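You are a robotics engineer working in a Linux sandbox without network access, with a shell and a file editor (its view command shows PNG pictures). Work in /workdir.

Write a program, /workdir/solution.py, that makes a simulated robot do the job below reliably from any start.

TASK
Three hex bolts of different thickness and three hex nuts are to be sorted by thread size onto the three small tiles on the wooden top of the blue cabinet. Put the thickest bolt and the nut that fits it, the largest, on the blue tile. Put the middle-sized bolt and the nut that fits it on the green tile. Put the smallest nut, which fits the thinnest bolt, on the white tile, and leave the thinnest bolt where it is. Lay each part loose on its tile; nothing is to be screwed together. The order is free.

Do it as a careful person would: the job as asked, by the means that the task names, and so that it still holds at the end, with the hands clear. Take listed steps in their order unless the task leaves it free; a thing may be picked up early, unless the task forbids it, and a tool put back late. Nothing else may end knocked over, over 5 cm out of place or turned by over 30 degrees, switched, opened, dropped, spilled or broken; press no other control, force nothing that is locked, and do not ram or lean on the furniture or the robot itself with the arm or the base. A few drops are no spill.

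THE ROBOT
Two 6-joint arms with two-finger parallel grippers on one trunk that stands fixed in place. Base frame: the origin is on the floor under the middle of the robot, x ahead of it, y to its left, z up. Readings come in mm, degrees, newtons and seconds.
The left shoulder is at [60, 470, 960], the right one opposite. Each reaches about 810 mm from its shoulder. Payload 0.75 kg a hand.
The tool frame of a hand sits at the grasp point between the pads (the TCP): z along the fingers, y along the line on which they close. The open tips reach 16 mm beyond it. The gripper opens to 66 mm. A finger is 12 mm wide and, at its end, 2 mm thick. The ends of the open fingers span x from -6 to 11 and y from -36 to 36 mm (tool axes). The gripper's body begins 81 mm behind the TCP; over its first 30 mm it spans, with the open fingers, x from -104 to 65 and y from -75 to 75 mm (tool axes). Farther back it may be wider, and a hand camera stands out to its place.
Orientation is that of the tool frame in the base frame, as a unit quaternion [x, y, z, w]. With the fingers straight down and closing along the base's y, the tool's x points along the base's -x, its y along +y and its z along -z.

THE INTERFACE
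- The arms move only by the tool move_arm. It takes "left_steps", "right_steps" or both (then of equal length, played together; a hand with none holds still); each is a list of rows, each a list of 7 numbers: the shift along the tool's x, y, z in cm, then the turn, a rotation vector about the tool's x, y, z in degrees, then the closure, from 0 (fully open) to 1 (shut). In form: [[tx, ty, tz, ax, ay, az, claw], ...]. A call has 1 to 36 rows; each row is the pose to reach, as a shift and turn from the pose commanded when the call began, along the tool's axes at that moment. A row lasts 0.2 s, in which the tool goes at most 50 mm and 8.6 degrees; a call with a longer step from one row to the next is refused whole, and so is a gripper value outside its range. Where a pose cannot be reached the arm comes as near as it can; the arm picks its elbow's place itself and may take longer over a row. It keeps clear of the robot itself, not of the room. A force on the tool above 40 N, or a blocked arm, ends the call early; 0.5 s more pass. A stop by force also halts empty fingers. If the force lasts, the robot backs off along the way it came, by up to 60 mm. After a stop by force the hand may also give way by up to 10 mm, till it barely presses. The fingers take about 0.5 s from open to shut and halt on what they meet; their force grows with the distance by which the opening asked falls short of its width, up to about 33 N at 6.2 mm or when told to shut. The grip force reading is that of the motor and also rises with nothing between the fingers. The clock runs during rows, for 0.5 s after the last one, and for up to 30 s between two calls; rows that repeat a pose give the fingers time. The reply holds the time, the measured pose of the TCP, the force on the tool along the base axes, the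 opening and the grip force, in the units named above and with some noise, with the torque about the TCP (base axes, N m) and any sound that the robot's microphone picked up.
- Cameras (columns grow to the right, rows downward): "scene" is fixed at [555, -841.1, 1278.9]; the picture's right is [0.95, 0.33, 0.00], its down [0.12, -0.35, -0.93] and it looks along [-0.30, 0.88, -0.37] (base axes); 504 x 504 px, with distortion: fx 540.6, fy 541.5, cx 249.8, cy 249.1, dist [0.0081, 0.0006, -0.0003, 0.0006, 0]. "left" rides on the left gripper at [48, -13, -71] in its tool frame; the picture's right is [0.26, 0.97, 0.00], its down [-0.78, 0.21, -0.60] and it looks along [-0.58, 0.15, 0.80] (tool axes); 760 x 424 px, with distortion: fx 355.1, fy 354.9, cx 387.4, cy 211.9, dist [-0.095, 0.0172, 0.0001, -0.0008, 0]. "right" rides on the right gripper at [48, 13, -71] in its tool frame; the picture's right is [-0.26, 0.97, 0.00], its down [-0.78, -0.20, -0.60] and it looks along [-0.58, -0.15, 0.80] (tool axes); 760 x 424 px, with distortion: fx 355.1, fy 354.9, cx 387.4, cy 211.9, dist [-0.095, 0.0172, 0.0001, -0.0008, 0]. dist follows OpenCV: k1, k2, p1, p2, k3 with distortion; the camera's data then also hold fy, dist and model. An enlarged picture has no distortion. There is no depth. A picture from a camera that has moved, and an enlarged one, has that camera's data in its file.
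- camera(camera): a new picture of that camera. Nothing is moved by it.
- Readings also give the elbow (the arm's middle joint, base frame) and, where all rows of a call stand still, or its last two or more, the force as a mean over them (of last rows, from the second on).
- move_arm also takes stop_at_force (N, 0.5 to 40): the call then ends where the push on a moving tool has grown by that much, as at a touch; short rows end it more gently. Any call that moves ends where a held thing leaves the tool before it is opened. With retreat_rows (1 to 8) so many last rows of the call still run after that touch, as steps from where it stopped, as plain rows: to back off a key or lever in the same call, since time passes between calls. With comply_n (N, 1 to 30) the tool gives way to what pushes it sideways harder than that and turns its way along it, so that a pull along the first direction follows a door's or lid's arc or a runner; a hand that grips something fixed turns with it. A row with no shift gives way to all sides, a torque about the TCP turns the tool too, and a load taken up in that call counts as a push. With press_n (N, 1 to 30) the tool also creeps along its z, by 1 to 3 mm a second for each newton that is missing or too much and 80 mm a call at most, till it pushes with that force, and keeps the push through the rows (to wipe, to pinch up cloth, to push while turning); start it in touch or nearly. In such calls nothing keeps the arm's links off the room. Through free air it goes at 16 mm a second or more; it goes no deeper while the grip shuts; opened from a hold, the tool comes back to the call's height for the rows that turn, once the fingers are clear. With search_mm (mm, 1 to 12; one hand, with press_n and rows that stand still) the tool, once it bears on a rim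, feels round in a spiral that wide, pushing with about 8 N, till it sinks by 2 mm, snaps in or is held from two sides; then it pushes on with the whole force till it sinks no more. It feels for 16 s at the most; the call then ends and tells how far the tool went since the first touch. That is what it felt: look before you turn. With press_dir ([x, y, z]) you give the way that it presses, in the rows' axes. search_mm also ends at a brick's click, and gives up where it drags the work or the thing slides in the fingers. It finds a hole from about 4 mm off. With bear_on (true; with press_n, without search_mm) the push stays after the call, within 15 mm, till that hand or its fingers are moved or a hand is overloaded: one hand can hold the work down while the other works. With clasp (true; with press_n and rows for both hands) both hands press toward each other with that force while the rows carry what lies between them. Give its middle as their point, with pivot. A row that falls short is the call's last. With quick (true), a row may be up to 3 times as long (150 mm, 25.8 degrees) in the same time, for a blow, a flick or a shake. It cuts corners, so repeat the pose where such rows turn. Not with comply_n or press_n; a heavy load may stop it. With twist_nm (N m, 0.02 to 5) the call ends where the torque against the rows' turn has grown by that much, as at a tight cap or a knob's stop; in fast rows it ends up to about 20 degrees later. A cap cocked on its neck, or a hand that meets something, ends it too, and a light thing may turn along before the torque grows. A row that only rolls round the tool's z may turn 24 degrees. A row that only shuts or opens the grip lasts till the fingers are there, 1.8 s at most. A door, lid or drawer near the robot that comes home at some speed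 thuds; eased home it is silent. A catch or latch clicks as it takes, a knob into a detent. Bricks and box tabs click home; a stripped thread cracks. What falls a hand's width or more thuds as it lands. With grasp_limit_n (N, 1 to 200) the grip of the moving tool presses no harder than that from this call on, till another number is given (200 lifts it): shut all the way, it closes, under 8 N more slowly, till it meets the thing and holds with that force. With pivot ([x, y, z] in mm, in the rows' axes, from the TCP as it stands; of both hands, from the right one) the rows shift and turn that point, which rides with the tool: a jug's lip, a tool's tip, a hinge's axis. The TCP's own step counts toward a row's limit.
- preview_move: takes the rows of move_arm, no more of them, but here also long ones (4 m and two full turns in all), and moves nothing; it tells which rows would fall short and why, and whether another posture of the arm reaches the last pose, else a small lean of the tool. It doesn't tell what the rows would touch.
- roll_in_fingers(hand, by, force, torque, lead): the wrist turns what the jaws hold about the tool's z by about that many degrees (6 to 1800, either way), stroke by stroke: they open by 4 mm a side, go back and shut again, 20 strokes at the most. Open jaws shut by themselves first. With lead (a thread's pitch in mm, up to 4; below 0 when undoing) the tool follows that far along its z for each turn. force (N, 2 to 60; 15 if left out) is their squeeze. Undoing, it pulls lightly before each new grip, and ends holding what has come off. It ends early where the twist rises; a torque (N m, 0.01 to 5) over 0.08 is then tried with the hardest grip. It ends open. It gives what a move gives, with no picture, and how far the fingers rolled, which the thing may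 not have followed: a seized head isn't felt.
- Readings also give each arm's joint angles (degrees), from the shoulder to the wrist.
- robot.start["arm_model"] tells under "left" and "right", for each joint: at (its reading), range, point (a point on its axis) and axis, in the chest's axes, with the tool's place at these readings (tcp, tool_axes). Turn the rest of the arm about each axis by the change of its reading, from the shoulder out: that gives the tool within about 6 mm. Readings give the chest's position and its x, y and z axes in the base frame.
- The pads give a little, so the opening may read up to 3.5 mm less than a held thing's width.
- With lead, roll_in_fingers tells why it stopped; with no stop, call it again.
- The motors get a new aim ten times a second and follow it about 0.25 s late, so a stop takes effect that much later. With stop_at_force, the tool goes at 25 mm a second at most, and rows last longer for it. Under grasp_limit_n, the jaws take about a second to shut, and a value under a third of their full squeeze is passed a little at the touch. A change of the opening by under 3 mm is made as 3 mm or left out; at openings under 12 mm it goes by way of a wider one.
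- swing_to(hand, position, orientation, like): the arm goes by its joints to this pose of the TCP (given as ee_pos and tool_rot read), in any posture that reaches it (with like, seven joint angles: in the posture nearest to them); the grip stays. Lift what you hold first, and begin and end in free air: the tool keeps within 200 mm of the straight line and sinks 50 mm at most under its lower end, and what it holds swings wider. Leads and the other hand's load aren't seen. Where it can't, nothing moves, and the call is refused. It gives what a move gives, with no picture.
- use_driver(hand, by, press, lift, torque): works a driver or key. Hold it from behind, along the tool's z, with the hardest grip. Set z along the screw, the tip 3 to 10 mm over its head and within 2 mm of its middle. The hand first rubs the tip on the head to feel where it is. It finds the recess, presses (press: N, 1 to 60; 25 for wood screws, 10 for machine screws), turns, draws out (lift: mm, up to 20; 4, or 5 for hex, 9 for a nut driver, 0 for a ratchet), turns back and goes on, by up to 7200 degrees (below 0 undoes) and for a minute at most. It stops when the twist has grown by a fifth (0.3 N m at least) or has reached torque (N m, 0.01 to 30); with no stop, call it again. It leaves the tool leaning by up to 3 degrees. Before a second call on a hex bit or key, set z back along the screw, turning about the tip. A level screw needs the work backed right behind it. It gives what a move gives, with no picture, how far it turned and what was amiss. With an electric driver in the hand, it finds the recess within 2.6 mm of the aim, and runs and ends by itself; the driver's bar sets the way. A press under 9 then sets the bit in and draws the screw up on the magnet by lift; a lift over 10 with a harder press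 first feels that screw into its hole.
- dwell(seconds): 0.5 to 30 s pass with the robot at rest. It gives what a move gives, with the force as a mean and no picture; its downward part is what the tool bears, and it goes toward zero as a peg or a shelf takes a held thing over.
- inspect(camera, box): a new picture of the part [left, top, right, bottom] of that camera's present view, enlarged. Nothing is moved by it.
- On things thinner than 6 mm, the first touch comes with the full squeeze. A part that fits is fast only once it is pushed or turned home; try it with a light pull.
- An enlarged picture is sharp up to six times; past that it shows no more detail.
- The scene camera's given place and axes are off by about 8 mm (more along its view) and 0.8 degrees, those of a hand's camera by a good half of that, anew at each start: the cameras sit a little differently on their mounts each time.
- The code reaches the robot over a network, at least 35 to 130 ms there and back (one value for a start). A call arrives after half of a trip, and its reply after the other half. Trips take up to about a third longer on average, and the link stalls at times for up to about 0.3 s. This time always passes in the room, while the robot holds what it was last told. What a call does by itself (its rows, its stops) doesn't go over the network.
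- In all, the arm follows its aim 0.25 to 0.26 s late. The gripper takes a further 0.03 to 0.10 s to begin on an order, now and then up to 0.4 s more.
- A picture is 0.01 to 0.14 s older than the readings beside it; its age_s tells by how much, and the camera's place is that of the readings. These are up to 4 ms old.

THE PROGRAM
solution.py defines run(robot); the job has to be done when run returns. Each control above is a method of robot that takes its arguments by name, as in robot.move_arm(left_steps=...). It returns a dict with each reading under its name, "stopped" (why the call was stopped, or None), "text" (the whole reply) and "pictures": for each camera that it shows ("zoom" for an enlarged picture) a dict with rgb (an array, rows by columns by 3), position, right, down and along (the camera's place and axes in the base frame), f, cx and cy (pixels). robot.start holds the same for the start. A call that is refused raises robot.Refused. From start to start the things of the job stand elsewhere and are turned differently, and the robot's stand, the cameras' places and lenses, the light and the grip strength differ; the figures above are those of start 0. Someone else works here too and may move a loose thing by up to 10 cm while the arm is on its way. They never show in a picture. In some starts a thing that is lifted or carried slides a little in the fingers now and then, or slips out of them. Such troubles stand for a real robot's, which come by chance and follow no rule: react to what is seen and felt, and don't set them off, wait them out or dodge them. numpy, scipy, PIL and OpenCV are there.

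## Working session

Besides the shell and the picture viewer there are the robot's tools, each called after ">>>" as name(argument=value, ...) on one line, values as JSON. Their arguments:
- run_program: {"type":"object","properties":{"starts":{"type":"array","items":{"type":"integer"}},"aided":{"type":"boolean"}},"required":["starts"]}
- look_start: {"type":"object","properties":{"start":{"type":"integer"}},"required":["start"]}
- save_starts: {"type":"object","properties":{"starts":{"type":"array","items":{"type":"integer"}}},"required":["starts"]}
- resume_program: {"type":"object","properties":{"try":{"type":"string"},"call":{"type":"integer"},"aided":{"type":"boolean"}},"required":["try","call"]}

Start 0 reads:
t: 0.0
left_ee_pos: [290.0, 6.7, 1053.4]
left_tool_rot: [0.001, 1.0, 0.006, -0.004]
left_ft_force: [-0.6, 0.5, 0.1]
left_torque: [0.01, 0.02, 0.01]
left_width: 65.9
left_finger_force: 0.1
left_joint angles: [63.6, 39.8, 0.0, 30.5, 0.0, 110.5, 63.5]
left_elbow: [165.8, 257.0, 1151.9]
right_ee_pos: [303.9, -288.0, 1135.9]
right_tool_rot: [0.0, 1.0, -0.004, -0.004]
right_ft_force: [-0.2, 1.2, -1.2]
right_torque: [0.04, 0.0, 0.01]
right_width: 65.9
right_finger_force: 0.0
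right_joint angles: [36.8, -8.5, 0.0, 85.0, -0.1, 104.1, 36.7]
right_elbow: [72.1, -460.9, 1266.0]
chest position: [0.2, 0.1, 960.0]
chest axes: [[1.0, 0.0, 0.0], [0.0, 1.0, 0.0], [0.0, 0.0, 1.0]]
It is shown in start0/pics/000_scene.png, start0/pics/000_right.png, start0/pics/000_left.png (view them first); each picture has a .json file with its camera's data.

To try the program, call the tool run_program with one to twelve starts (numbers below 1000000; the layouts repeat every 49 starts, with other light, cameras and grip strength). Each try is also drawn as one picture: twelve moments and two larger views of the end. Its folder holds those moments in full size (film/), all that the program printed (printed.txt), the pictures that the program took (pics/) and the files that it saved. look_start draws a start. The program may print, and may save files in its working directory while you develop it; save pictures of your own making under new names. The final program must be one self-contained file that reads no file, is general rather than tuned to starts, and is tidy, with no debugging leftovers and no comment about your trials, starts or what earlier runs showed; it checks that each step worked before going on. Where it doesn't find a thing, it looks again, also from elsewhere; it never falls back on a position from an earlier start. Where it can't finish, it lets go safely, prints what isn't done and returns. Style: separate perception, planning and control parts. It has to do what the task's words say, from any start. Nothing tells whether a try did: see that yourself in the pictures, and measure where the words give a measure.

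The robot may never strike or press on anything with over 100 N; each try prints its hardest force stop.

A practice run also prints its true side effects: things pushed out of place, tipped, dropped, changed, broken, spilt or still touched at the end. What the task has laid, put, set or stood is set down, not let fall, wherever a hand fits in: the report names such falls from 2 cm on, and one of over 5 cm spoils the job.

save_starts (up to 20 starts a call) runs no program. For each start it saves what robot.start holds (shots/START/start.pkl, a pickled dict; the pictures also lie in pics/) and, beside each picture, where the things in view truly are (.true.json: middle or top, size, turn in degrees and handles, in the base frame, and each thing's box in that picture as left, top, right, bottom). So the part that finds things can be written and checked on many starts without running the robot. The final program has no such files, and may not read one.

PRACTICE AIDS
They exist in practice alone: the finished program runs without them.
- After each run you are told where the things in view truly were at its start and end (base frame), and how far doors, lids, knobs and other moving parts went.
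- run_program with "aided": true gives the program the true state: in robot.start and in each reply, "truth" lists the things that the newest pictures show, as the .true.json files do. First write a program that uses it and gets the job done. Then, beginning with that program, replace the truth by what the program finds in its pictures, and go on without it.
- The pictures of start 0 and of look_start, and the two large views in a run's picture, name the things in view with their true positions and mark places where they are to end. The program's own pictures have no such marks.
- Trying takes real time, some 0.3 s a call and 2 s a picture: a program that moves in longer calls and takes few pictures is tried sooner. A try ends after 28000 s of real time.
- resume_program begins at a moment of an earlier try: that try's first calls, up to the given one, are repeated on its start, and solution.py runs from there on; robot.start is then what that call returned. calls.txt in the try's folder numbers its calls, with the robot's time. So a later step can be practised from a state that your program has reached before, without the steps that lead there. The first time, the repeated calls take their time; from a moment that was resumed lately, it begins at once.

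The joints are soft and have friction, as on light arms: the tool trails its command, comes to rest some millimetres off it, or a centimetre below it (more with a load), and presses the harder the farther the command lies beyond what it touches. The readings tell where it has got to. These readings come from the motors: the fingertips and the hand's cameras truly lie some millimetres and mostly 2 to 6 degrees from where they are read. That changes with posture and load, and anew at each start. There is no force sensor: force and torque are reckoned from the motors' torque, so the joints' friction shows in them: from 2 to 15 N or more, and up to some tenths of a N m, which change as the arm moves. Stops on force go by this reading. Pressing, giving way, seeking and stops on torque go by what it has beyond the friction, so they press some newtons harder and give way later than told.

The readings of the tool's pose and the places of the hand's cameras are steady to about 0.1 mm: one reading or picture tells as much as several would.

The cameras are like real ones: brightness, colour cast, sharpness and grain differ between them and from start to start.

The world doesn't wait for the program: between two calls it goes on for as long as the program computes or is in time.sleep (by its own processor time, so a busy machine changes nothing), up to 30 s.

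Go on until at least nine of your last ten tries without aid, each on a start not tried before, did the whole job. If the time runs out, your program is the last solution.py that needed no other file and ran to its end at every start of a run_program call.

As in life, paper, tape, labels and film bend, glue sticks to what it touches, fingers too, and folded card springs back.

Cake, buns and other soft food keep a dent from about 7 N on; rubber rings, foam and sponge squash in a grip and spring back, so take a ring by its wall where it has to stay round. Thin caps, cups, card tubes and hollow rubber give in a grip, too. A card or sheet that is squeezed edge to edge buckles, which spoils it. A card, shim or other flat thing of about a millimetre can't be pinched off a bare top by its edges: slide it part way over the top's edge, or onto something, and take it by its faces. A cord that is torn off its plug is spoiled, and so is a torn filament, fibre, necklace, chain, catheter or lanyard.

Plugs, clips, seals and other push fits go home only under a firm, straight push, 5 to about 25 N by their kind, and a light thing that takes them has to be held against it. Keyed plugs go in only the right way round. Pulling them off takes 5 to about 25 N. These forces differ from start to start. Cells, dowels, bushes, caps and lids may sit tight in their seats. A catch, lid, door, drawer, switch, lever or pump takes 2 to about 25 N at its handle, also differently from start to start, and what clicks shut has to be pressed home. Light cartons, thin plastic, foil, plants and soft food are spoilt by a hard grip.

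```bash
cd /workdir; ls -laR . | head -50; cat start0/pics/*.json; nproc; free -g; python3 -c "import cv2, scipy, numpy; print(cv2.__version__, scipy.__version__, numpy.__version__)"; pip list 2>/dev/null
```

```text
.:
total 16
drwxr-xr-x  4 agent agent 4096 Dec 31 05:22 .
drwxr-xr-x 22 root  root  4096 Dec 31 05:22 ..
drwxr-xr-x  2 agent agent 4096 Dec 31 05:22 pics
drwxr-xr-x  3 agent agent 4096 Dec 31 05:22 start0

./pics:
total 8
drwxr-xr-x 2 agent agent 4096 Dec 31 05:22 .
drwxr-xr-x 4 agent agent 4096 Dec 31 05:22 ..

./start0:
total 12
drwxr-xr-x 3 agent agent 4096 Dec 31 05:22 .
drwxr-xr-x 4 agent agent 4096 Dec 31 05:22 ..
drwxr-xr-x 2 agent agent 4096 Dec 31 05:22 pics

./start0/pics:
total 1240
drwxr-xr-x 2 agent agent   4096 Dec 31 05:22 .
drwxr-xr-x 3 agent agent   4096 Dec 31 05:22 ..
-rw-r--r-- 1 agent agent    273 Jan  1  1970 000_left.json
-rw-r--r-- 1 agent agent 474256 Jan  1  1970 000_left.png
-rw-r--r-- 1 agent agent    275 Jan  1  1970 000_right.json
-rw-r--r-- 1 agent agent 409721 Jan  1  1970 000_right.png
-rw-r--r-- 1 agent agent    272 Jan  1  1970 000_scene.json
-rw-r--r-- 1 agent agent 358775 Jan  1  1970 000_scene.png
{"position": [243.0, -6.6, 1124.5], "right": [-0.2549, 0.9668, 0.0148], "down": [0.7803, 0.1966, 0.5937], "along": [0.5711, 0.1629, -0.8045], "f": 355.1, "cx": 387.4, "cy": 211.9, "fy": 354.9, "dist": [-0.095, 0.0172, 0.0001, -0.0008, 0], "model": "radial", "age_s": 0.031}{"position": [255.9, -274.9, 1206.3], "right": [0.2547, 0.967, -0.0085], "down": [0.7808, -0.2005, 0.5918], "along": [0.5706, -0.1574, -0.8061], "f": 355.1, "cx": 387.4, "cy": 211.9, "fy": 354.9, "dist": [-0.095, 0.0172, 0.0001, -0.0008, 0], "model": "radial", "age_s": 0.04}{"position": [555.0, -841.1, 1278.9], "right": [0.9454, 0.326, 0.0], "down": [0.1214,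 -0.352, -0.9281], "along": [-0.3025, 0.8774, -0.3723], "f": 540.6, "cx": 249.8, "cy": 249.1, "fy": 541.5, "dist": [0.0081, 0.0006, -0.0003, 0.0006, 0], "model": "radial", "age_s": 0.086}2
               total        used        free      shared  buff/cache   available
Mem:               3           0           3           0           0           3
Swap:              0           0           0
4.12.0 1.16.1 2.3.5
```

View /workdir/start0/pics/000_scene.png

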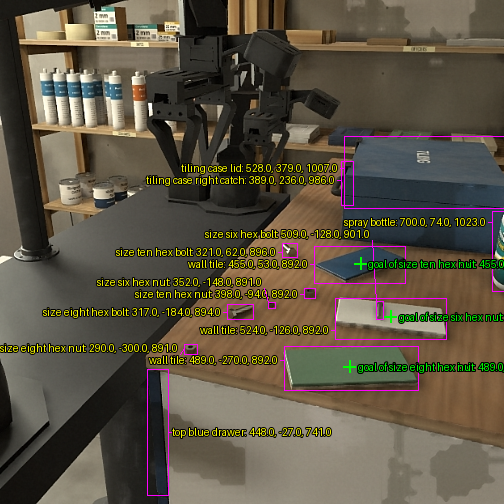

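View /workdir/start0/pics/000_right.png

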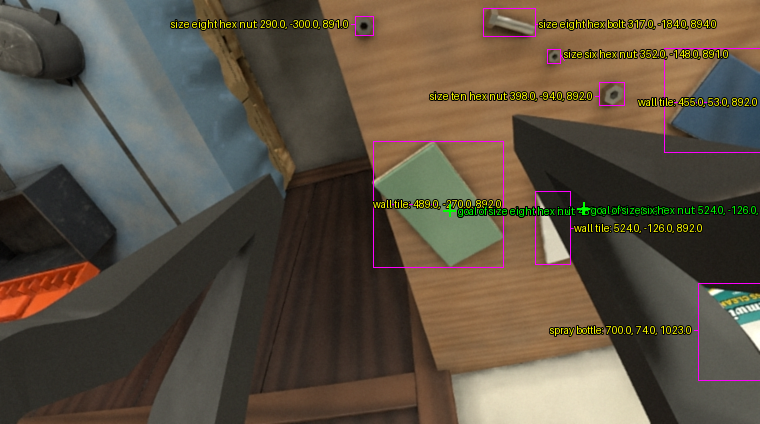

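View /workdir/start0/pics/000_left.png

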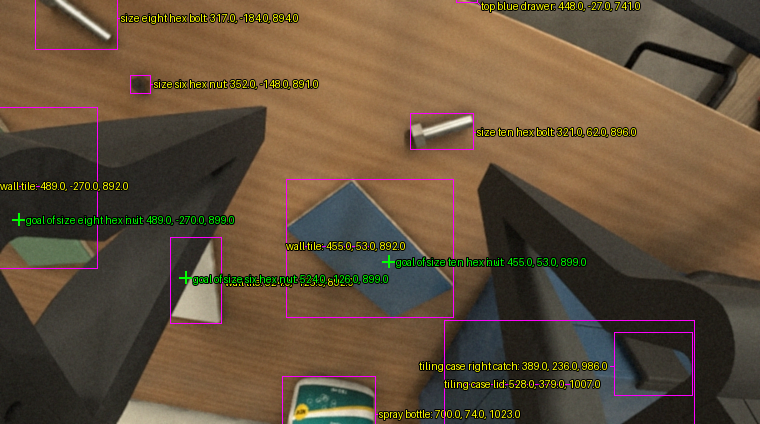

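>>> save_starts(starts=[0,1,2,3,4,5,6,7,8,9,10,11,12,13,14,15,16,17,18,19])

```text
shots/0: start.pkl, pics/000_scene.true.json, pics/000_right.true.json, pics/000_left.true.json
shots/1: start.pkl, pics/000_scene.true.json, pics/000_right.true.json, pics/000_left.true.json
shots/2: start.pkl, pics/000_scene.true.json, pics/000_right.true.json, pics/000_left.true.json
shots/3: start.pkl, pics/000_scene.true.json, pics/000_right.true.json, pics/000_left.true.json
shots/4: start.pkl, pics/000_scene.true.json, pics/000_right.true.json, pics/000_left.true.json
shots/5: start.pkl, pics/000_scene.true.json, pics/000_right.true.json, pics/000_left.true.json
shots/6: start.pkl, pics/000_scene.true.json, pics/000_right.true.json, pics/000_left.true.json
shots/7: start.pkl, pics/000_scene.true.json, pics/000_right.true.json, pics/000_left.true.json
shots/8: start.pkl, pics/000_scene.true.json, pics/000_right.true.json, pics/000_left.true.json
shots/9: start.pkl, pics/000_scene.true.json, pics/000_right.true.json, pics/000_left.true.json
shots/10: start.pkl, pics/000_scene.true.json, pics/000_right.true.json, pics/000_left.true.json
shots/11: start.pkl, pics/000_scene.true.json, pics/000_right.true.json, pics/000_left.true.json
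shots/12: start.pkl, pics/000_scene.true.json, pics/000_right.true.json, pics/000_left.true.json
shots/13: start.pkl, pics/000_scene.true.json, pics/000_right.true.json, pics/000_left.true.json
shots/14: start.pkl, pics/000_scene.true.json, pics/000_right.true.json, pics/000_left.true.json
shots/15: start.pkl, pics/000_scene.true.json, pics/000_right.true.json, pics/000_left.true.json
shots/16: start.pkl, pics/000_scene.true.json, pics/000_right.true.json, pics/000_left.true.json
shots/17: start.pkl, pics/000_scene.true.json, pics/000_right.true.json, pics/000_left.true.json
shots/18: start.pkl, pics/000_scene.true.json, pics/000_right.true.json, pics/000_left.true.json
shots/19: start.pkl, pics/000_scene.true.json, pics/000_right.true.json, pics/000_left.true.json
```

```bash
cd /workdir; ls shots/0 shots/0/pics; cat shots/0/pics/000_scene.true.json; python3 -c "
import pickle
s=pickle.load(open('shots/0/start.pkl','rb'))
for k,v in s.items():
    if k=='pictures':
        for c,p in v.items(): print(c,{a:(b if a!='rgb' else (b.shape,b.dtype)) for a,b in p.items()})
    else: print(k,v)
"
```

```text
shots/0:
pics
start.pkl

shots/0/pics:
000_left.json
000_left.png
000_left.true.json
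000_right.json
000_right.png
000_right.true.json
000_scene.json
000_scene.png
000_scene.true.json
{"time_s": 0.0, "things": [{"name": "size ten hex bolt", "centre": [321.0, 62.0, 896.0], "size": [43.0, 18.0, 16.0], "yaw": -56.0, "tilt": 0, "foot_top_z": [888.0, 904.0], "box": [282, 243, 297, 257]}, {"name": "wall tile", "centre": [455.0, 53.0, 892.0], "size": [150.0, 75.0, 8.0], "yaw": 56.0, "tilt": 0, "foot_top_z": [888.0, 896.0], "box": [314, 246, 405, 283]}, {"name": "size ten hex nut", "centre": [398.0, -94.0, 892.0], "size": [18.0, 16.0, 8.0], "yaw": -95.0, "tilt": 0, "foot_top_z": [888.0, 896.0], "box": [304, 288, 315, 298]}, {"name": "size eight hex bolt", "centre": [317.0, -184.0, 894.0], "size": [41.0, 14.0, 13.0], "yaw": -118.0, "tilt": 0, "foot_top_z": [888.0, 901.0], "box": [227, 304, 253, 319]}, {"name": "wall tile", "centre": [489.0, -270.0, 892.0], "size": [150.0, 75.0, 8.0], "yaw": -157.0, "tilt": 0, "foot_top_z": [888.0, 896.0], "box": [284, 346, 418, 390]}, {"name": "size eight hex nut", "centre": [290.0, -300.0, 891.0], "size": [15.0, 13.0, 7.0], "yaw": -10.0, "tilt": 0, "foot_top_z": [888.0, 895.0], "box": [184, 344, 197, 354]}, {"name": "size six hex nut", "centre": [352.0, -148.0, 891.0], "size": [11.0, 10.0, 5.0], "yaw": 152.0, "tilt": 0, "foot_top_z": [888.0, 893.0], "box": [268, 302, 275, 308]}, {"name": "wall tile", "centre": [524.0, -126.0, 892.0], "size": [150.0, 75.0, 8.0], "yaw": -174.0, "tilt": 0, "foot_top_z": [888.0, 896.0], "box": [335, 298, 446, 339]}, {"name": "tiling case right catch", "centre": [389.0, 236.0, 986.0], "handles": [[387.0, 236.0, 1020.0]], "moves": "turns", "axis": [0.07, -1.0, 0.0], "pivot": [389.0, 236.0, 946.0], "now": 0.0, "shut_open": [0.0, 100.0], "box": [341, 161, 353, 205]}, {"name": "size six hex bolt", "centre":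 [509.0, -128.0, 901.0], "size": [40.0, 11.0, 10.0], "yaw": 96.0, "tilt": 0, "foot_top_z": [896.0, 906.0], "box": [376, 301, 383, 319]}, {"name": "top blue drawer", "centre": [448.0, -27.0, 741.0], "handles": [[206.0, -26.0, 836.0]], "moves": "slides", "axis": [-1.0, 0.0, 0.0], "now": 0.0, "shut_open": [0.0, 425.0], "box": [147, 369, 168, 495]}, {"name": "spray bottle", "centre": [700.0, 74.0, 1023.0], "size": [111.0, 58.0, 270.0], "yaw": -90.0, "tilt": 0, "foot_top_z": [888.0, 1158.0], "box": [492, 211, 505, 291]}, {"name": "tiling case lid", "centre": [528.0, 379.0, 1007.0], "handles": [[383.0, 364.0, 1008.0]], "moves": "turns", "axis": [-0.07, 1.0, 0.0], "pivot": [675.0, 384.0, 979.0], "now": -0.0, "shut_open": [0.0, 100.0], "box": [344, 136, 506, 208]}]}stopped None
text t: 0.0
left_ee_pos: [290.0, 6.7, 1053.4]
left_tool_rot: [0.001, 1.0, 0.006, -0.004]
left_ft_force: [-0.6, 0.5, 0.1]
left_torque: [0.01, 0.02, 0.01]
left_width: 65.9
left_finger_force: 0.1
left_joint angles: [63.6, 39.8, 0.0, 30.5, 0.0, 110.5, 63.5]
left_elbow: [165.8, 257.0, 1151.9]
right_ee_pos: [303.9, -288.0, 1135.9]
right_tool_rot: [0.0, 1.0, -0.004, -0.004]
right_ft_force: [-0.2, 1.2, -1.2]
right_torque: [0.04, 0.0, 0.01]
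right_width: 65.9
right_finger_force: 0.0
right_joint angles: [36.8, -8.5, 0.0, 85.0, -0.1, 104.1, 36.7]
right_elbow: [72.1, -460.9, 1266.0]
chest position: [0.2, 0.1, 960.0]
chest axes: [[1.0, 0.0, 0.0], [0.0, 1.0, 0.0], [0.0, 0.0, 1.0]]
t 0.0
left_ee_pos [290.0, 6.7, 1053.4]
left_tool_rot [0.001, 1.0, 0.006, -0.004]
left_ft_force [-0.6, 0.5, 0.1]
left_torque [0.01, 0.02, 0.01]
left_width 65.9
left_finger_force 0.1
left_joint angles [63.6, 39.8, 0.0, 30.5, 0.0, 110.5, 63.5]
left_elbow [165.8, 257.0, 1151.9]
right_ee_pos [303.9, -288.0, 1135.9]
right_tool_rot [0.0, 1.0, -0.004, -0.004]
right_ft_force [-0.2, 1.2, -1.2]
right_torque [0.04, 0.0, 0.01]
right_width 65.9
right_finger_force 0.0
right_joint angles [36.8, -8.5, 0.0, 85.0, -0.1, 104.1, 36.7]
right_elbow [72.1, -460.9, 1266.0]
chest position [0.2, 0.1, 960.0]
chest axes [[1.0, 0.0, 0.0], [0.0, 1.0, 0.0], [0.0, 0.0, 1.0]]
scene {'position': array([ 555. , -841.1, 1278.9]), 'right': array([0.9454, 0.326 , 0.    ]), 'down': array([ 0.1214, -0.352 , -0.9281]), 'along': array([-0.3025,  0.8774, -0.3723]), 'f': 540.6, 'cx': 249.8, 'cy': 249.1, 'fy': 541.5, 'dist': array([ 0.0081,  0.0006, -0.0003,  0.0006,  0.    ]), 'model': 'radial', 'age_s': 0.086, 'rgb': ((504, 504, 3), dtype('uint8'))}
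right {'position': array([ 255.9, -274.9, 1206.3]), 'right': array([ 0.2547,  0.967 , -0.0085]), 'down': array([ 0.7808, -0.2005,  0.5918]), 'along': array([ 0.5706, -0.1574, -0.8061]), 'f': 355.1, 'cx': 387.4, 'cy': 211.9, 'fy': 354.9, 'dist': array([-0.095 ,  0.0172,  0.0001, -0.0008,  0.    ]), 'model': 'radial', 'age_s': 0.04, 'rgb': ((424, 760, 3), dtype('uint8'))}
left {'position': array([ 243. ,   -6.6, 1124.5]), 'right': array([-0.2549,  0.9668,  0.0148]), 'down': array([0.7803, 0.1966, 0.5937]), 'along': array([ 0.5711,  0.1629, -0.8045]), 'f': 355.1, 'cx': 387.4, 'cy': 211.9, 'fy': 354.9, 'dist': array([-0.095 ,  0.0172,  0.0001, -0.0008,  0.    ]), 'model': 'radial', 'age_s': 0.031, 'rgb': ((424, 760, 3), dtype('uint8'))}
arm_model {'left': {'at': [63.58, 39.83, 0.0, 30.52, 0.03, 110.5, 63.47], 'range': [[-175.0, 175.0], [-104.0, 70.0], [0.0, 0.0], [2.0, 178.0], [-175.0, 175.0], [-105.0, 126.0], [-175.0, 175.0]], 'point': [[60.0, 470.0, -48.1], [60.0, 470.0, 0.0], [60.0, 470.0, 0.0], [165.8, 257.0, 192.3], [249.6, 88.3, 259.5], [291.6, 4.0, 293.2], [290.8, 5.3, 188.4]], 'axis': [[0.0, 0.0, -1.0], [0.8956, 0.445, 0.0], [0.0, 0.0, 0.0], [0.8956, 0.445, 0.0], [-0.419, 0.8434, -0.3363], [0.8956, 0.4448, -0.0005], [0.0071, -0.013, 0.9999]], 'slides': [False, False, False, False, False, False, False], 'tcp': [290.2, 6.6, 93.4], 'tool_axes': [[-1.0, 0.0012, 0.0063], [0.0013, 0.9999, 0.013], [-0.0063, 0.013, -0.9999]]}, 'right': {'at': [36.78, -8.52, 0.0, 85.01, -0.05, 104.1, 36.68], 'range': [[-175.0, 175.0], [-104.0, 70.0], [0.0, 0.0], [2.0, 178.0], [-175.0, 175.0], [-105.0, 126.0], [-175.0, 175.0]], 'point': [[60.0, -470.0, -48.0], [60.0, -470.0, 0.0], [60.0, -470.0, 0.0], [71.6, -461.4, 305.5], [227.3, -344.9, 352.2], [305.2, -286.7, 375.6], [304.4, -287.4, 270.9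]], 'axis': [[0.0, 0.0, 1.0], [-0.5987, 0.8009, 0.0], [0.0, 0.0, 0.0], [-0.5987, 0.8009, 0.0], [0.7788, 0.5822, 0.2336], [-0.5986, 0.8011, -0.0009], [-0.0077, -0.0069, -0.9999]], 'slides': [False, False, False, False, False, False, False], 'tcp': [303.7, -288.1, 175.9], 'tool_axes': [[-1.0, -0.0006, 0.0069], [-0.0007, 1.0, -0.0069], [-0.0069, -0.0069, -1.0]]}}
```

```bash
cd /workdir; mkdir -p dev; cat > dev/common.py <<'E'
import pickle, json, numpy as np, glob
def load(s):
    st=pickle.load(open(f'/workdir/shots/{s}/start.pkl','rb'))
    th={}
    for c in ['scene','left','right']:
        for t in json.load(open(f'/workdir/shots/{s}/pics/000_{c}.true.json'))['things']:
            th[(t['name'],tuple(t['centre']))]=t
    return st,list(th.values())
E
cd dev; python3 -c "
from common import *
for s in range(20):
    st,th=load(s)
    print('---',s,st['left_ee_pos'],st['left_tool_rot'],st['right_ee_pos'],st['right_tool_rot'],st['chest position'],st['pictures']['scene']['position'],st['pictures']['scene']['along'],st['pictures']['scene']['f'],st['pictures']['left']['f'])
    for t in sorted(th,key=lambda t:t['name']):
        print('   ',t['name'],t['centre'],t.get('size'),t.get('yaw'),t.get('tilt'),t.get('foot_top_z'))
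" | sed 's/\.0//g'
```

```text
--- 0 [290, 6.7, 1053.4] [001, 1, 006, -004] [303.9, -288, 1135.9] [0, 1, -004, -004] [0.2, 0.1, 960] [ 555.  -841.1 1278.9] [-0.3025  0.8774 -0.3723] 540.6 355.1
    size eight hex bolt [317, -184, 894] [41, 14, 13] -118 0 [888, 901]
    size eight hex nut [290, -300, 891] [15, 13, 7] -10 0 [888, 895]
    size six hex bolt [509, -128, 901] [40, 11, 10] 96 0 [896, 906]
    size six hex nut [352, -148, 891] [11, 10, 5] 152 0 [888, 893]
    size ten hex bolt [321, 62, 896] [43, 18, 16] -56 0 [888, 904]
    size ten hex nut [398, -94, 892] [18, 16, 8] -95 0 [888, 896]
    spray bottle [700, 74, 1023] [111, 58, 270] -90 0 [888, 1158]
    tiling case lid [528, 379, 1007] None None None None
    tiling case right catch [389, 236, 986] None None None None
    top blue drawer [448, -27, 741] None None None None
    wall tile [455, 53, 892] [150, 75, 8] 56 0 [888, 896]
    wall tile [489, -270, 892] [150, 75, 8] -157 0 [888, 896]
    wall tile [524, -126, 892] [150, 75, 8] -174 0 [888, 896]
--- 1 [304.9, 181.4, 1073.2] [001, 1, 004, -003] [286, -47.6, 1071.9] [-001, 1, -005, -002] [0.2, 0.1, 959.7] [ 559.   125.7 1828.5] [-0.3    -0.1205 -0.9463] 599.7 355.1
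    size eight hex bolt [334, 14, 894] [41, 14, 13] -123 0 [888, 901]
    size eight hex nut [344, -51, 891] [15, 13, 7] -161 0 [888, 895]
    size six hex bolt [528, 36, 901] [40, 11, 10] -114 0 [896, 906]
    size six hex nut [315, 60, 891] [11, 10, 5] 155 0 [888, 893]
    size ten hex bolt [356, 261, 896] [43, 18, 16] -149 0 [888, 904]
    size ten hex nut [310, 131, 892] [18, 16, 8] 22 0 [888, 896]
    spray bottle [650, 251, 1023] [111, 58, 270] -90 0 [888, 1158]
    tiling case [456, 548, 933] [400, 338, 90] -86 0 [888, 978]
    tiling case lid [478, 555, 1007] None None None None
    tiling case right catch [339, 412, 986] None None None None
    top blue drawer [498, -27, 741] None None None None
    wall tile [487, 215, 892] [150, 75, 8] 85 0 [888, 896]
    wall tile [483, -137, 892] [150, 75, 8] -159 0 [888, 896]
    wall tile [514, 42, 892] [150, 75, 8] -24 0 [888, 896]
--- 2 [275.1, 91.4, 1072.3] [0, 1, 005, -003] [313.3, -166, 1109.3] [0, 1, -004, -003] [-0, -0.1, 960] [ 499.   -58.1 1830.6] [-0.2441  0509 -0.9684] 611.5 355.1
    size eight hex bolt [372, -103, 894] [41, 14, 13] -16 0 [888, 901]
    size eight hex nut [310, -150, 891] [15, 13, 7] -54 0 [888, 895]
    size six hex bolt [495, -43, 901] [40, 11, 10] 4 0 [896, 906]
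    size six hex nut [324, -78, 891] [11, 10, 5] -134 0 [888, 893]
    size ten hex bolt [350, 106, 896] [43, 18, 16] 179 0 [888, 904]
    size ten hex nut [345, 6, 892] [18, 16, 8] 54 0 [888, 896]
    tiling case right catch [439, 331, 986] None None None None
    top blue drawer [498, -77, 741] None None None None
    wall tile [488, 132, 892] [150, 75, 8] -68 0 [888, 896]
    wall tile [417, -274, 892] [150, 75, 8] 178 0 [888, 896]
    wall tile [497, -58, 892] [150, 75, 8] 94 0 [888, 896]
--- 3 [269.4, 108.8, 1113.8] [001, 1, 005, -003] [277, -85.5, 1072] [0, 1, -005, -003] [0.2, -0.1, 959.9] [ 592.9 -163.1 1821.8] [-0.1829  0.176  -0.9673] 544.4 355.1
    size eight hex bolt [355, -62, 894] [41, 14, 13] 29 0 [888, 901]
    size eight hex nut [494, -91, 891] [15, 13, 7] -103 0 [888, 895]
    size six hex bolt [551, 18, 901] [40, 11, 10] -85 0 [896, 906]
    size six hex nut [410, 66, 891] [11, 10, 5] -64 0 [888, 893]
    size ten hex bolt [412, 234, 896] [43, 18, 16] 71 0 [888, 904]
    size ten hex nut [342, 125, 892] [18, 16, 8] -170 0 [888, 896]
    tiling case right catch [439, 362, 986] None None None None
    top blue drawer [448, -77, 741] None None None None
    wall tile [557, 179, 892] [150, 75, 8] 52 0 [888, 896]
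    wall tile [542, -172, 892] [150, 75, 8] 173 0 [888, 896]
    wall tile [536, 16, 892] [150, 75, 8] 5 0 [888, 896]
--- 4 [298.8, 190.8, 1116.6] [0, 1, 004, -003] [267.1, -113, 1072.8] [-001, 1, -005, -003] [0.2, 0.1, 960] [ 267.6  -70.6 1891.8] [-0211  0977 -0.995 ] 640.4 355.1
    size eight hex bolt [318, -29, 894] [41, 14, 13] 46 0 [888, 901]
    size eight hex nut [340, -172, 891] [15, 13, 7] 151 0 [888, 895]
    size six hex bolt [428, 25, 901] [40, 11, 10] 110 0 [896, 906]
    size six hex nut [255, 29, 891] [11, 10, 5] 142 0 [888, 893]
    size ten hex bolt [259, 175, 896] [43, 18, 16] -125 0 [888, 904]
    size ten hex nut [330, 132, 892] [18, 16, 8] 172 0 [888, 896]
    spray bottle [608, 251, 1023] [111, 58, 270] -90 0 [888, 1158]
    tiling case [414, 548, 933] [400, 338, 90] -86 0 [888, 978]
    tiling case lid [436, 555, 1007] None None None None
    tiling case right catch [297, 412, 986] None None None None
    top blue drawer [448, -27, 741] None None None None
    wall tile [378, 237, 892] [150, 75, 8] 64 0 [888, 896]
    wall tile [447, -146, 892] [150, 75, 8] 147 0 [888, 896]
    wall tile [442, 31, 892] [150, 75, 8] -160 0 [888, 896]
--- 5 [270.8, 104.4, 1094.9] [001, 1, 005, -003] [297.1, -192, 1094.6] [-001, 1, -003, -003] [-0.2, 0.1, 960] [ 428.9 -165.4 1827.8] [-0.1589  0.1282 -0.9789] 487.6 355.1
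    size eight hex bolt [324, -134, 894] [41, 14, 13] 155 0 [888, 901]
    size eight hex nut [312, -266, 891] [15, 13, 7] -57 0 [888, 895]
    size six hex bolt [398, -20, 901] [40, 11, 10] 80 0 [896, 906]
    size six hex nut [309, -27, 891] [11, 10, 5] -20 0 [888, 893]
    size ten hex bolt [336, 104, 896] [43, 18, 16] 75 0 [888, 904]
    size ten hex nut [305, 34, 892] [18, 16, 8] 52 0 [888, 896]
    spray bottle [700, 123, 1023] [111, 58, 270] -90 0 [888, 1158]
    tiling case [506, 421, 933] [400, 338, 90] -86 0 [888, 978]
    tiling case lid [528, 428, 1007] None None None None
    tiling case right catch [389, 285, 986] None None None None
    top blue drawer [448, -27, 741] None None None None
    wall tile [485, 118, 892] [150, 75, 8] -175 0 [888, 896]
    wall tile [492, -206, 892] [150, 75, 8] -106 0 [888, 896]
    wall tile [413, -22, 892] [150, 75, 8] 170 0 [888, 896]
--- 6 [323.8, 144.3, 1057.8] [0, 1, 005, -004] [272.1, -100.1, 1097.5] [-001, 1, -006, -003] [0.2, -0, 960.1] [ 532.    39.7 1858.2] [-0.2469 -0266 -0.9687] 612 355.1
    size eight hex bolt [352, -78, 894] [41, 14, 13] -58 0 [888, 901]
    size eight hex nut [374, -166, 891] [15, 13, 7] 157 0 [888, 895]
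    size six hex bolt [487, 9, 901] [40, 11, 10] -61 0 [896, 906]
    size six hex nut [371, -20, 891] [11, 10, 5] -73 0 [888, 893]
    size ten hex bolt [315, 211, 896] [43, 18, 16] -127 0 [888, 904]
    size ten hex nut [281, 89, 892] [18, 16, 8] 95 0 [888, 896]
    spray bottle [700, 252, 1023] [111, 58, 270] -90 0 [888, 1158]
    tiling case right catch [389, 415, 986] None None None None
    top blue drawer [448, -77, 741] None None None None
    wall tile [502, 185, 892] [150, 75, 8] -134 0 [888, 896]
    wall tile [537, -151, 892] [150, 75, 8] 165 0 [888, 896]
    wall tile [474, 1, 892] [150, 75, 8] 29 0 [888, 896]
--- 7 [236.9, 345.1, 1186.2] [0, 1, 002, -001] [396.2, -470.6, 1037.2] [002, 1, -001, -003] [-0.2, 0.1, 960] [ 212.4  -18.  1997.6] [ 0449  0.1716 -0.9841] 573.3 355.1
    size eight hex bolt [291, 115, 894] [41, 14, 13] 155 0 [888, 901]
    size eight hex nut [271, 7, 891] [15, 13, 7] 20 0 [888, 895]
    size six hex bolt [442, 201, 901] [40, 11, 10] 112 0 [896, 906]
    size six hex nut [316, 178, 891] [11, 10, 5] -101 0 [888, 893]
    size ten hex bolt [271, 346, 896] [43, 18, 16] 96 0 [888, 904]
    size ten hex nut [305, 319, 892] [18, 16, 8] -100 0 [888, 896]
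    tiling case right catch [389, 583, 986] None None None None
    wall tile [474, 381, 892] [150, 75, 8] -78 0 [888, 896]
    wall tile [372, -22, 892] [150, 75, 8] -80 0 [888, 896]
    wall tile [456, 207, 892] [150, 75, 8] -158 0 [888, 896]
--- 8 [375.7, 463.6, 1128.3] [001, 1, -001, -004] [396.4, -469.8, 1036.8] [-002, 1, -001, -004] [-0.1, 0, 960.2] [  70.8 -140.5 1916.7] [ 0.3091  0847 -0.9472] 446.3 355.1
    size eight hex bolt [350, 90, 894] [41, 14, 13] -60 0 [888, 901]
    size eight hex nut [309, 35, 891] [15, 13, 7] 85 0 [888, 895]
    size six hex bolt [512, 156, 901] [40, 11, 10] 83 0 [896, 906]
    size ten hex bolt [264, 265, 896] [43, 18, 16] 78 0 [888, 904]
    size ten hex nut [358, 236, 892] [18, 16, 8] 74 0 [888, 896]
    spray bottle [700, 382, 1023] [111, 58, 270] -90 0 [888, 1158]
    spray bottle trigger [700, 418, 1113] None None None None
    tiling case [506, 679, 933] [400, 338, 90] -86 0 [888, 978]
    tiling case left catch [371, 798, 986] None None None None
    tiling case lid [528, 686, 1007] None None None None
    tiling case right catch [389, 543, 986] None None None None
    wall tile [438, 329, 892] [150, 75, 8] 163 0 [888, 896]
    wall tile [392, -50, 892] [150, 75, 8] 73 0 [888, 896]
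    wall tile [527, 155, 892] [150, 75, 8] 173 0 [888, 896]
--- 9 [286.8, 43.4, 1077.3] [001, 1, 007, -003] [347.3, -233.6, 1055.6] [-001, 1, -004, -004] [-0.2, 0, 960.1] [ 557.4  100.9 1788.7] [-0.2907 -0.2215 -0.9308] 605.3 355.1
    size eight hex bolt [286, -141, 894] [41, 14, 13] 8 0 [888, 901]
    size eight hex nut [317, -204, 891] [15, 13, 7] 157 0 [888, 895]
    size six hex bolt [475, -67, 901] [40, 11, 10] -90 0 [896, 906]
    size six hex nut [335, -125, 891] [11, 10, 5] -140 0 [888, 893]
    size ten hex bolt [365, 8, 896] [43, 18, 16] -139 0 [888, 904]
    size ten hex nut [313, -45, 892] [18, 16, 8] -133 0 [888, 896]
    spray bottle [700, 133, 1023] [111, 58, 270] -90 0 [888, 1158]
    tiling case right catch [389, 295, 986] None None None None
    top blue drawer [448, -27, 741] None None None None
    wall tile [498, 94, 892] [150, 75, 8] 113 0 [888, 896]
    wall tile [476, -216, 892] [150, 75, 8] 106 0 [888, 896]
    wall tile [460, -67, 892] [150, 75, 8] 0 0 [888, 896]
--- 10 [272.3, 101.5, 1107.9] [0, 1, 006, -004] [314.1, -163.1, 1072.6] [-001, 1, -004, -004] [-0, 0.1, 960.1] [  39.4 -144.1 1839.5] [ 0.3041  0.152  -0.9404] 503.5 355.1
    size eight hex bolt [267, -106, 894] [41, 14, 13] -129 0 [888, 901]
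    size eight hex nut [283, -172, 891] [15, 13, 7] 115 0 [888, 895]
    size six hex bolt [476, -90, 901] [40, 11, 10] -112 0 [896, 906]
    size six hex nut [343, -85, 891] [11, 10, 5] 57 0 [888, 893]
    size ten hex bolt [283, 122, 896] [43, 18, 16] 178 0 [888, 904]
    size ten hex nut [373, 42, 892] [18, 16, 8] 43 0 [888, 896]
    spray bottle trigger [700, 193, 1113] None None None None
    tiling case right catch [389, 319, 986] None None None None
    top blue drawer [448, -77, 741] None None None None
    wall tile [482, 127, 892] [150, 75, 8] 6 0 [888, 896]
    wall tile [449, -266, 892] [150, 75, 8] -37 0 [888, 896]
    wall tile [462, -85, 892] [150, 75, 8] -22 0 [888, 896]
--- 11 [295.9, 194.2, 1140.8] [001, 1, 003, -004] [283.9, -60.1, 1071.6] [0, 1, -006, -003] [-0.1, 0, 960.2] [ 496.4  300.  1852. ] [-0.1974 -0.2606 -0.9451] 546.8 355.1
    size eight hex bolt [313, 13, 894] [41, 14, 13] -169 0 [888, 901]
    size eight hex nut [331, -33, 891] [15, 13, 7] 177 0 [888, 895]
    size six hex bolt [487, 52, 901] [40, 11, 10] 79 0 [896, 906]
    size six hex nut [308, 48, 891] [11, 10, 5] -100 0 [888, 893]
    size ten hex bolt [341, 273, 896] [43, 18, 16] 93 0 [888, 904]
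    size ten hex nut [391, 184, 892] [18, 16, 8] 50 0 [888, 896]
    spray bottle [700, 297, 1023] [111, 58, 270] -90 0 [888, 1158]
    tiling case right catch [389, 459, 986] None None None None
    top blue drawer [448, -27, 741] None None None None
    wall tile [491, 294, 892] [150, 75, 8] 14 0 [888, 896]
    wall tile [508, -114, 892] [150, 75, 8] 55 0 [888, 896]
    wall tile [502, 50, 892] [150, 75, 8] 169 0 [888, 896]
--- 12 [326, 137.2, 1057.3] [001, 1, 004, -005] [312.1, -168.1, 1115.4] [0, 1, -004, -003] [-0, -0, 960.2] [ 726.2  230.3 2104.9] [-0.3132 -0.1956 -0.9293] 673.4 355.1
    size eight hex bolt [386, -56, 894] [41, 14, 13] 147 0 [888, 901]
    size eight hex nut [366, -190, 891] [15, 13, 7] -88 0 [888, 895]
    size six hex bolt [555, 15, 901] [40, 11, 10] 135 0 [896, 906]
    size six hex nut [340, -12, 891] [11, 10, 5] 35 0 [888, 893]
    size ten hex bolt [345, 167, 896] [43, 18, 16] 169 0 [888, 904]
    size ten hex nut [437, 84, 892] [18, 16, 8] -82 0 [888, 896]
    spray bottle [716, 201, 1023] [111, 58, 270] -90 0 [888, 1158]
    tiling case [522, 498, 933] [400, 338, 90] -86 0 [888, 978]
    tiling case lid [544, 505, 1007] None None None None
    tiling case right catch [405, 362, 986] None None None None
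    top blue drawer [498, -77, 741] None None None None
    wall tile [556, 194, 892] [150, 75, 8] 13 0 [888, 896]
    wall tile [480, -202, 892] [150, 75, 8] 165 0 [888, 896]
    wall tile [565, 26, 892] [150, 75, 8] -135 0 [888, 896]
--- 13 [295.4, 195.7, 1126.8] [001, 1, 003, -003] [285.5, -49.7, 1071.3] [-001, 1, -006, -003] [-0.1, 0, 959.9] [ 406.6  352.5 1823.2] [-0.1069 -0.3419 -0.9336] 562.9 355.1
    size eight hex bolt [329, 1, 894] [41, 14, 13] -4 0 [888, 901]
    size eight hex nut [294, -92, 891] [15, 13, 7] -107 0 [888, 895]
    size six hex bolt [457, 119, 901] [40, 11, 10] 68 0 [896, 906]
    size six hex nut [377, 27, 891] [11, 10, 5] -110 0 [888, 893]
    size ten hex bolt [392, 255, 896] [43, 18, 16] -166 0 [888, 904]
    size ten hex nut [384, 204, 892] [18, 16, 8] 3 0 [888, 896]
    spray bottle [700, 301, 1023] [111, 58, 270] -90 0 [888, 1158]
    tiling case right catch [389, 462, 986] None None None None
    top blue drawer [448, -77, 741] None None None None
    wall tile [556, 255, 892] [150, 75, 8] -171 0 [888, 896]
    wall tile [495, -52, 892] [150, 75, 8] -74 0 [888, 896]
    wall tile [471, 114, 892] [150, 75, 8] 158 0 [888, 896]
--- 14 [273.3, 97.8, 1057] [0, 1, 005, -004] [327.9, -133.7, 1057.1] [-001, 1, -005, -004] [0, 0.1, 960] [ 227.3 -747.4 1311.7] [ 0.271   0.8891 -0.369 ] 673.4 355.1
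    size eight hex bolt [389, -87, 894] [41, 14, 13] -102 0 [888, 901]
    size eight hex nut [351, -122, 891] [15, 13, 7] 178 0 [888, 895]
    size six hex bolt [506, -39, 901] [40, 11, 10] -30 0 [896, 906]
    size six hex nut [398, -45, 891] [11, 10, 5] 42 0 [888, 893]
    size ten hex bolt [339, 137, 896] [43, 18, 16] -55 0 [888, 904]
    size ten hex nut [319, 15, 892] [18, 16, 8] -104 0 [888, 896]
    tiling case right catch [392, 362, 986] None None None None
    top blue drawer [498, -77, 741] None None None None
    wall tile [547, 143, 892] [150, 75, 8] -44 0 [888, 896]
    wall tile [493, -207, 892] [150, 75, 8] 5 0 [888, 896]
    wall tile [499, -52, 892] [150, 75, 8] 60 0 [888, 896]
--- 15 [283.9, 61.5, 1053.9] [0, 1, 007, -003] [362.6, -208.2, 1055.3] [0, 1, -003, -005] [0.2, 0, 960] [ 514.4  102.5 1868.9] [-0.2169 -0.1789 -0.9597] 499.8 355.1
    size eight hex bolt [406, -101, 894] [41, 14, 13] -54 0 [888, 901]
    size eight hex nut [406, -260, 891] [15, 13, 7] 28 0 [888, 895]
    size six hex bolt [535, -49, 901] [40, 11, 10] -108 0 [896, 906]
    size six hex nut [339, -52, 891] [11, 10, 5] 144 0 [888, 893]
    size ten hex bolt [307, 96, 896] [43, 18, 16] -154 0 [888, 904]
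    size ten hex nut [330, -17, 892] [18, 16, 8] 19 0 [888, 896]
    tiling case right catch [439, 348, 986] None None None None
    top blue drawer [498, -27, 741] None None None None
    wall tile [494, 126, 892] [150, 75, 8] 94 0 [888, 896]
    wall tile [579, -206, 892] [150, 75, 8] 63 0 [888, 896]
    wall tile [521, -45, 892] [150, 75, 8] -18 0 [888, 896]
--- 16 [368.8, 413.9, 1098.4] [001, 1, 0, -004] [396.1, -470.9, 1036.4] [-001, 1, -001, -005] [-0.2, -0, 960.1] [  15.4  797.6 1334.2] [ 0.5131 -0.7409 -0.4334] 673.4 355.1
    size eight hex bolt [293, 159, 894] [41, 14, 13] 98 0 [888, 901]
    size eight hex nut [318, -3, 891] [15, 13, 7] 75 0 [888, 895]
    size six hex bolt [520, 211, 901] [40, 11, 10] -14 0 [896, 906]
    size six hex nut [296, 213, 891] [11, 10, 5] 31 0 [888, 893]
    size ten hex bolt [284, 354, 896] [43, 18, 16] -94 0 [888, 904]
    size ten hex nut [400, 274, 892] [18, 16, 8] 160 0 [888, 896]
    spray bottle [700, 406, 1023] [111, 58, 270] -90 0 [888, 1158]
    tiling case [506, 703, 933] [400, 338, 90] -86 0 [888, 978]
    tiling case lid [528, 710, 1007] None None None None
    tiling case right catch [389, 567, 986] None None None None
    wall tile [497, 378, 892] [150, 75, 8] 6 0 [888, 896]
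    wall tile [480, 16, 892] [150, 75, 8] 114 0 [888, 896]
    wall tile [517, 196, 892] [150, 75, 8] 76 0 [888, 896]
--- 17 [281.8, 69.9, 1055.2] [001, 1, 004, -003] [281.7, -215.6, 1131.9] [0, 1, -004, -003] [-0, 0.1, 960.1] [ 434.7 -311.3 1824.1] [-0.1786  0.2718 -0.9456] 463.9 355.1
    size eight hex bolt [394, -154, 894] [41, 14, 13] -91 0 [888, 901]
    size eight hex nut [283, -231, 891] [15, 13, 7] -116 0 [888, 895]
    size six hex bolt [426, -75, 901] [40, 11, 10] -97 0 [896, 906]
    size six hex nut [274, -31, 891] [11, 10, 5] -121 0 [888, 893]
    size ten hex bolt [274, 107, 896] [43, 18, 16] -36 0 [888, 904]
    size ten hex nut [263, 28, 892] [18, 16, 8] -39 0 [888, 896]
    spray bottle [700, 132, 1023] [111, 58, 270] -90 0 [888, 1158]
    tiling case lid [528, 438, 1007] None None None None
    tiling case right catch [389, 295, 986] None None None None
    top blue drawer [448, -27, 741] None None None None
    wall tile [476, 81, 892] [150, 75, 8] -35 0 [888, 896]
    wall tile [500, -246, 892] [150, 75, 8] 10 0 [888, 896]
    wall tile [411, -74, 892] [150, 75, 8] -7 0 [888, 896]
--- 18 [263.1, 123, 1072.3] [001, 1, 005, -003] [276.9, -88, 1111.9] [-001, 1, -003, -003] [-0.1, 0.1, 959.9] [ 267.9  146.9 1859.8] [-0275 -0.1326 -0.9908] 591.3 355.1
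    size eight hex bolt [257, -66, 894] [41, 14, 13] 133 0 [888, 901]
    size eight hex nut [371, -108, 891] [15, 13, 7] 70 0 [888, 895]
    size six hex bolt [470, 29, 901] [40, 11, 10] -70 0 [896, 906]
    size six hex nut [271, -15, 891] [11, 10, 5] 81 0 [888, 893]
    size ten hex bolt [286, 218, 896] [43, 18, 16] -8 0 [888, 904]
    size ten hex nut [318, 43, 892] [18, 16, 8] -142 0 [888, 896]
    tiling case right catch [389, 377, 986] None None None None
    top blue drawer [448, -27, 741] None None None None
    wall tile [410, 172, 892] [150, 75, 8] 16 0 [888, 896]
    wall tile [470, -134, 892] [150, 75, 8] -67 0 [888, 896]
    wall tile [456, 24, 892] [150, 75, 8] 20 0 [888, 896]
--- 19 [339.8, 292.4, 1073.6] [001, 1, 003, -004] [289.8, -17.7, 1070.6] [0, 1, -007, -003] [0.1, 0, 960] [ 222.9   93.5 1827.4] [ 0.1432  017  -0.9895] 558.6 355.1
    size eight hex bolt [333, 83, 894] [41, 14, 13] 58 0 [888, 901]
    size eight hex nut [406, -23, 891] [15, 13, 7] 137 0 [888, 895]
    size six hex bolt [538, 164, 901] [40, 11, 10] 98 0 [896, 906]
    size six hex nut [368, 136, 891] [11, 10, 5] 26 0 [888, 893]
    size ten hex bolt [324, 322, 896] [43, 18, 16] 142 0 [888, 904]
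    size ten hex nut [420, 205, 892] [18, 16, 8] -139 0 [888, 896]
    spray bottle [750, 356, 1023] [111, 58, 270] -90 0 [888, 1158]
    tiling case lid [578, 661, 1007] None None None None
    tiling case right catch [439, 518, 986] None None None None
    top blue drawer [498, -27, 741] None None None None
    wall tile [472, 307, 892] [150, 75, 8] -17 0 [888, 896]
    wall tile [576, 16, 892] [150, 75, 8] -176 0 [888, 896]
    wall tile [553, 167, 892] [150, 75, 8] -172 0 [888, 896]
```

```bash
cd /workdir/dev; mkdir -p v; python3 -c "
from common import *
import cv2
for g in range(2):
    ims=[]
    for s in range(g*12,min(20,g*12+12)):
        st,th=load(s)
        im=st['pictures']['scene']['rgb'][:,:,::-1].copy()
        cv2.putText(im,str(s),(5,25),0,0.8,(0,255,255),2)
        ims.append(im)
    rows=[np.hstack(ims[i:i+4]) for i in range(0,len(ims),4)]
    cv2.imwrite(f'v/scenes{g}.png',np.vstack(rows))
"
```

```text
(no output)
```

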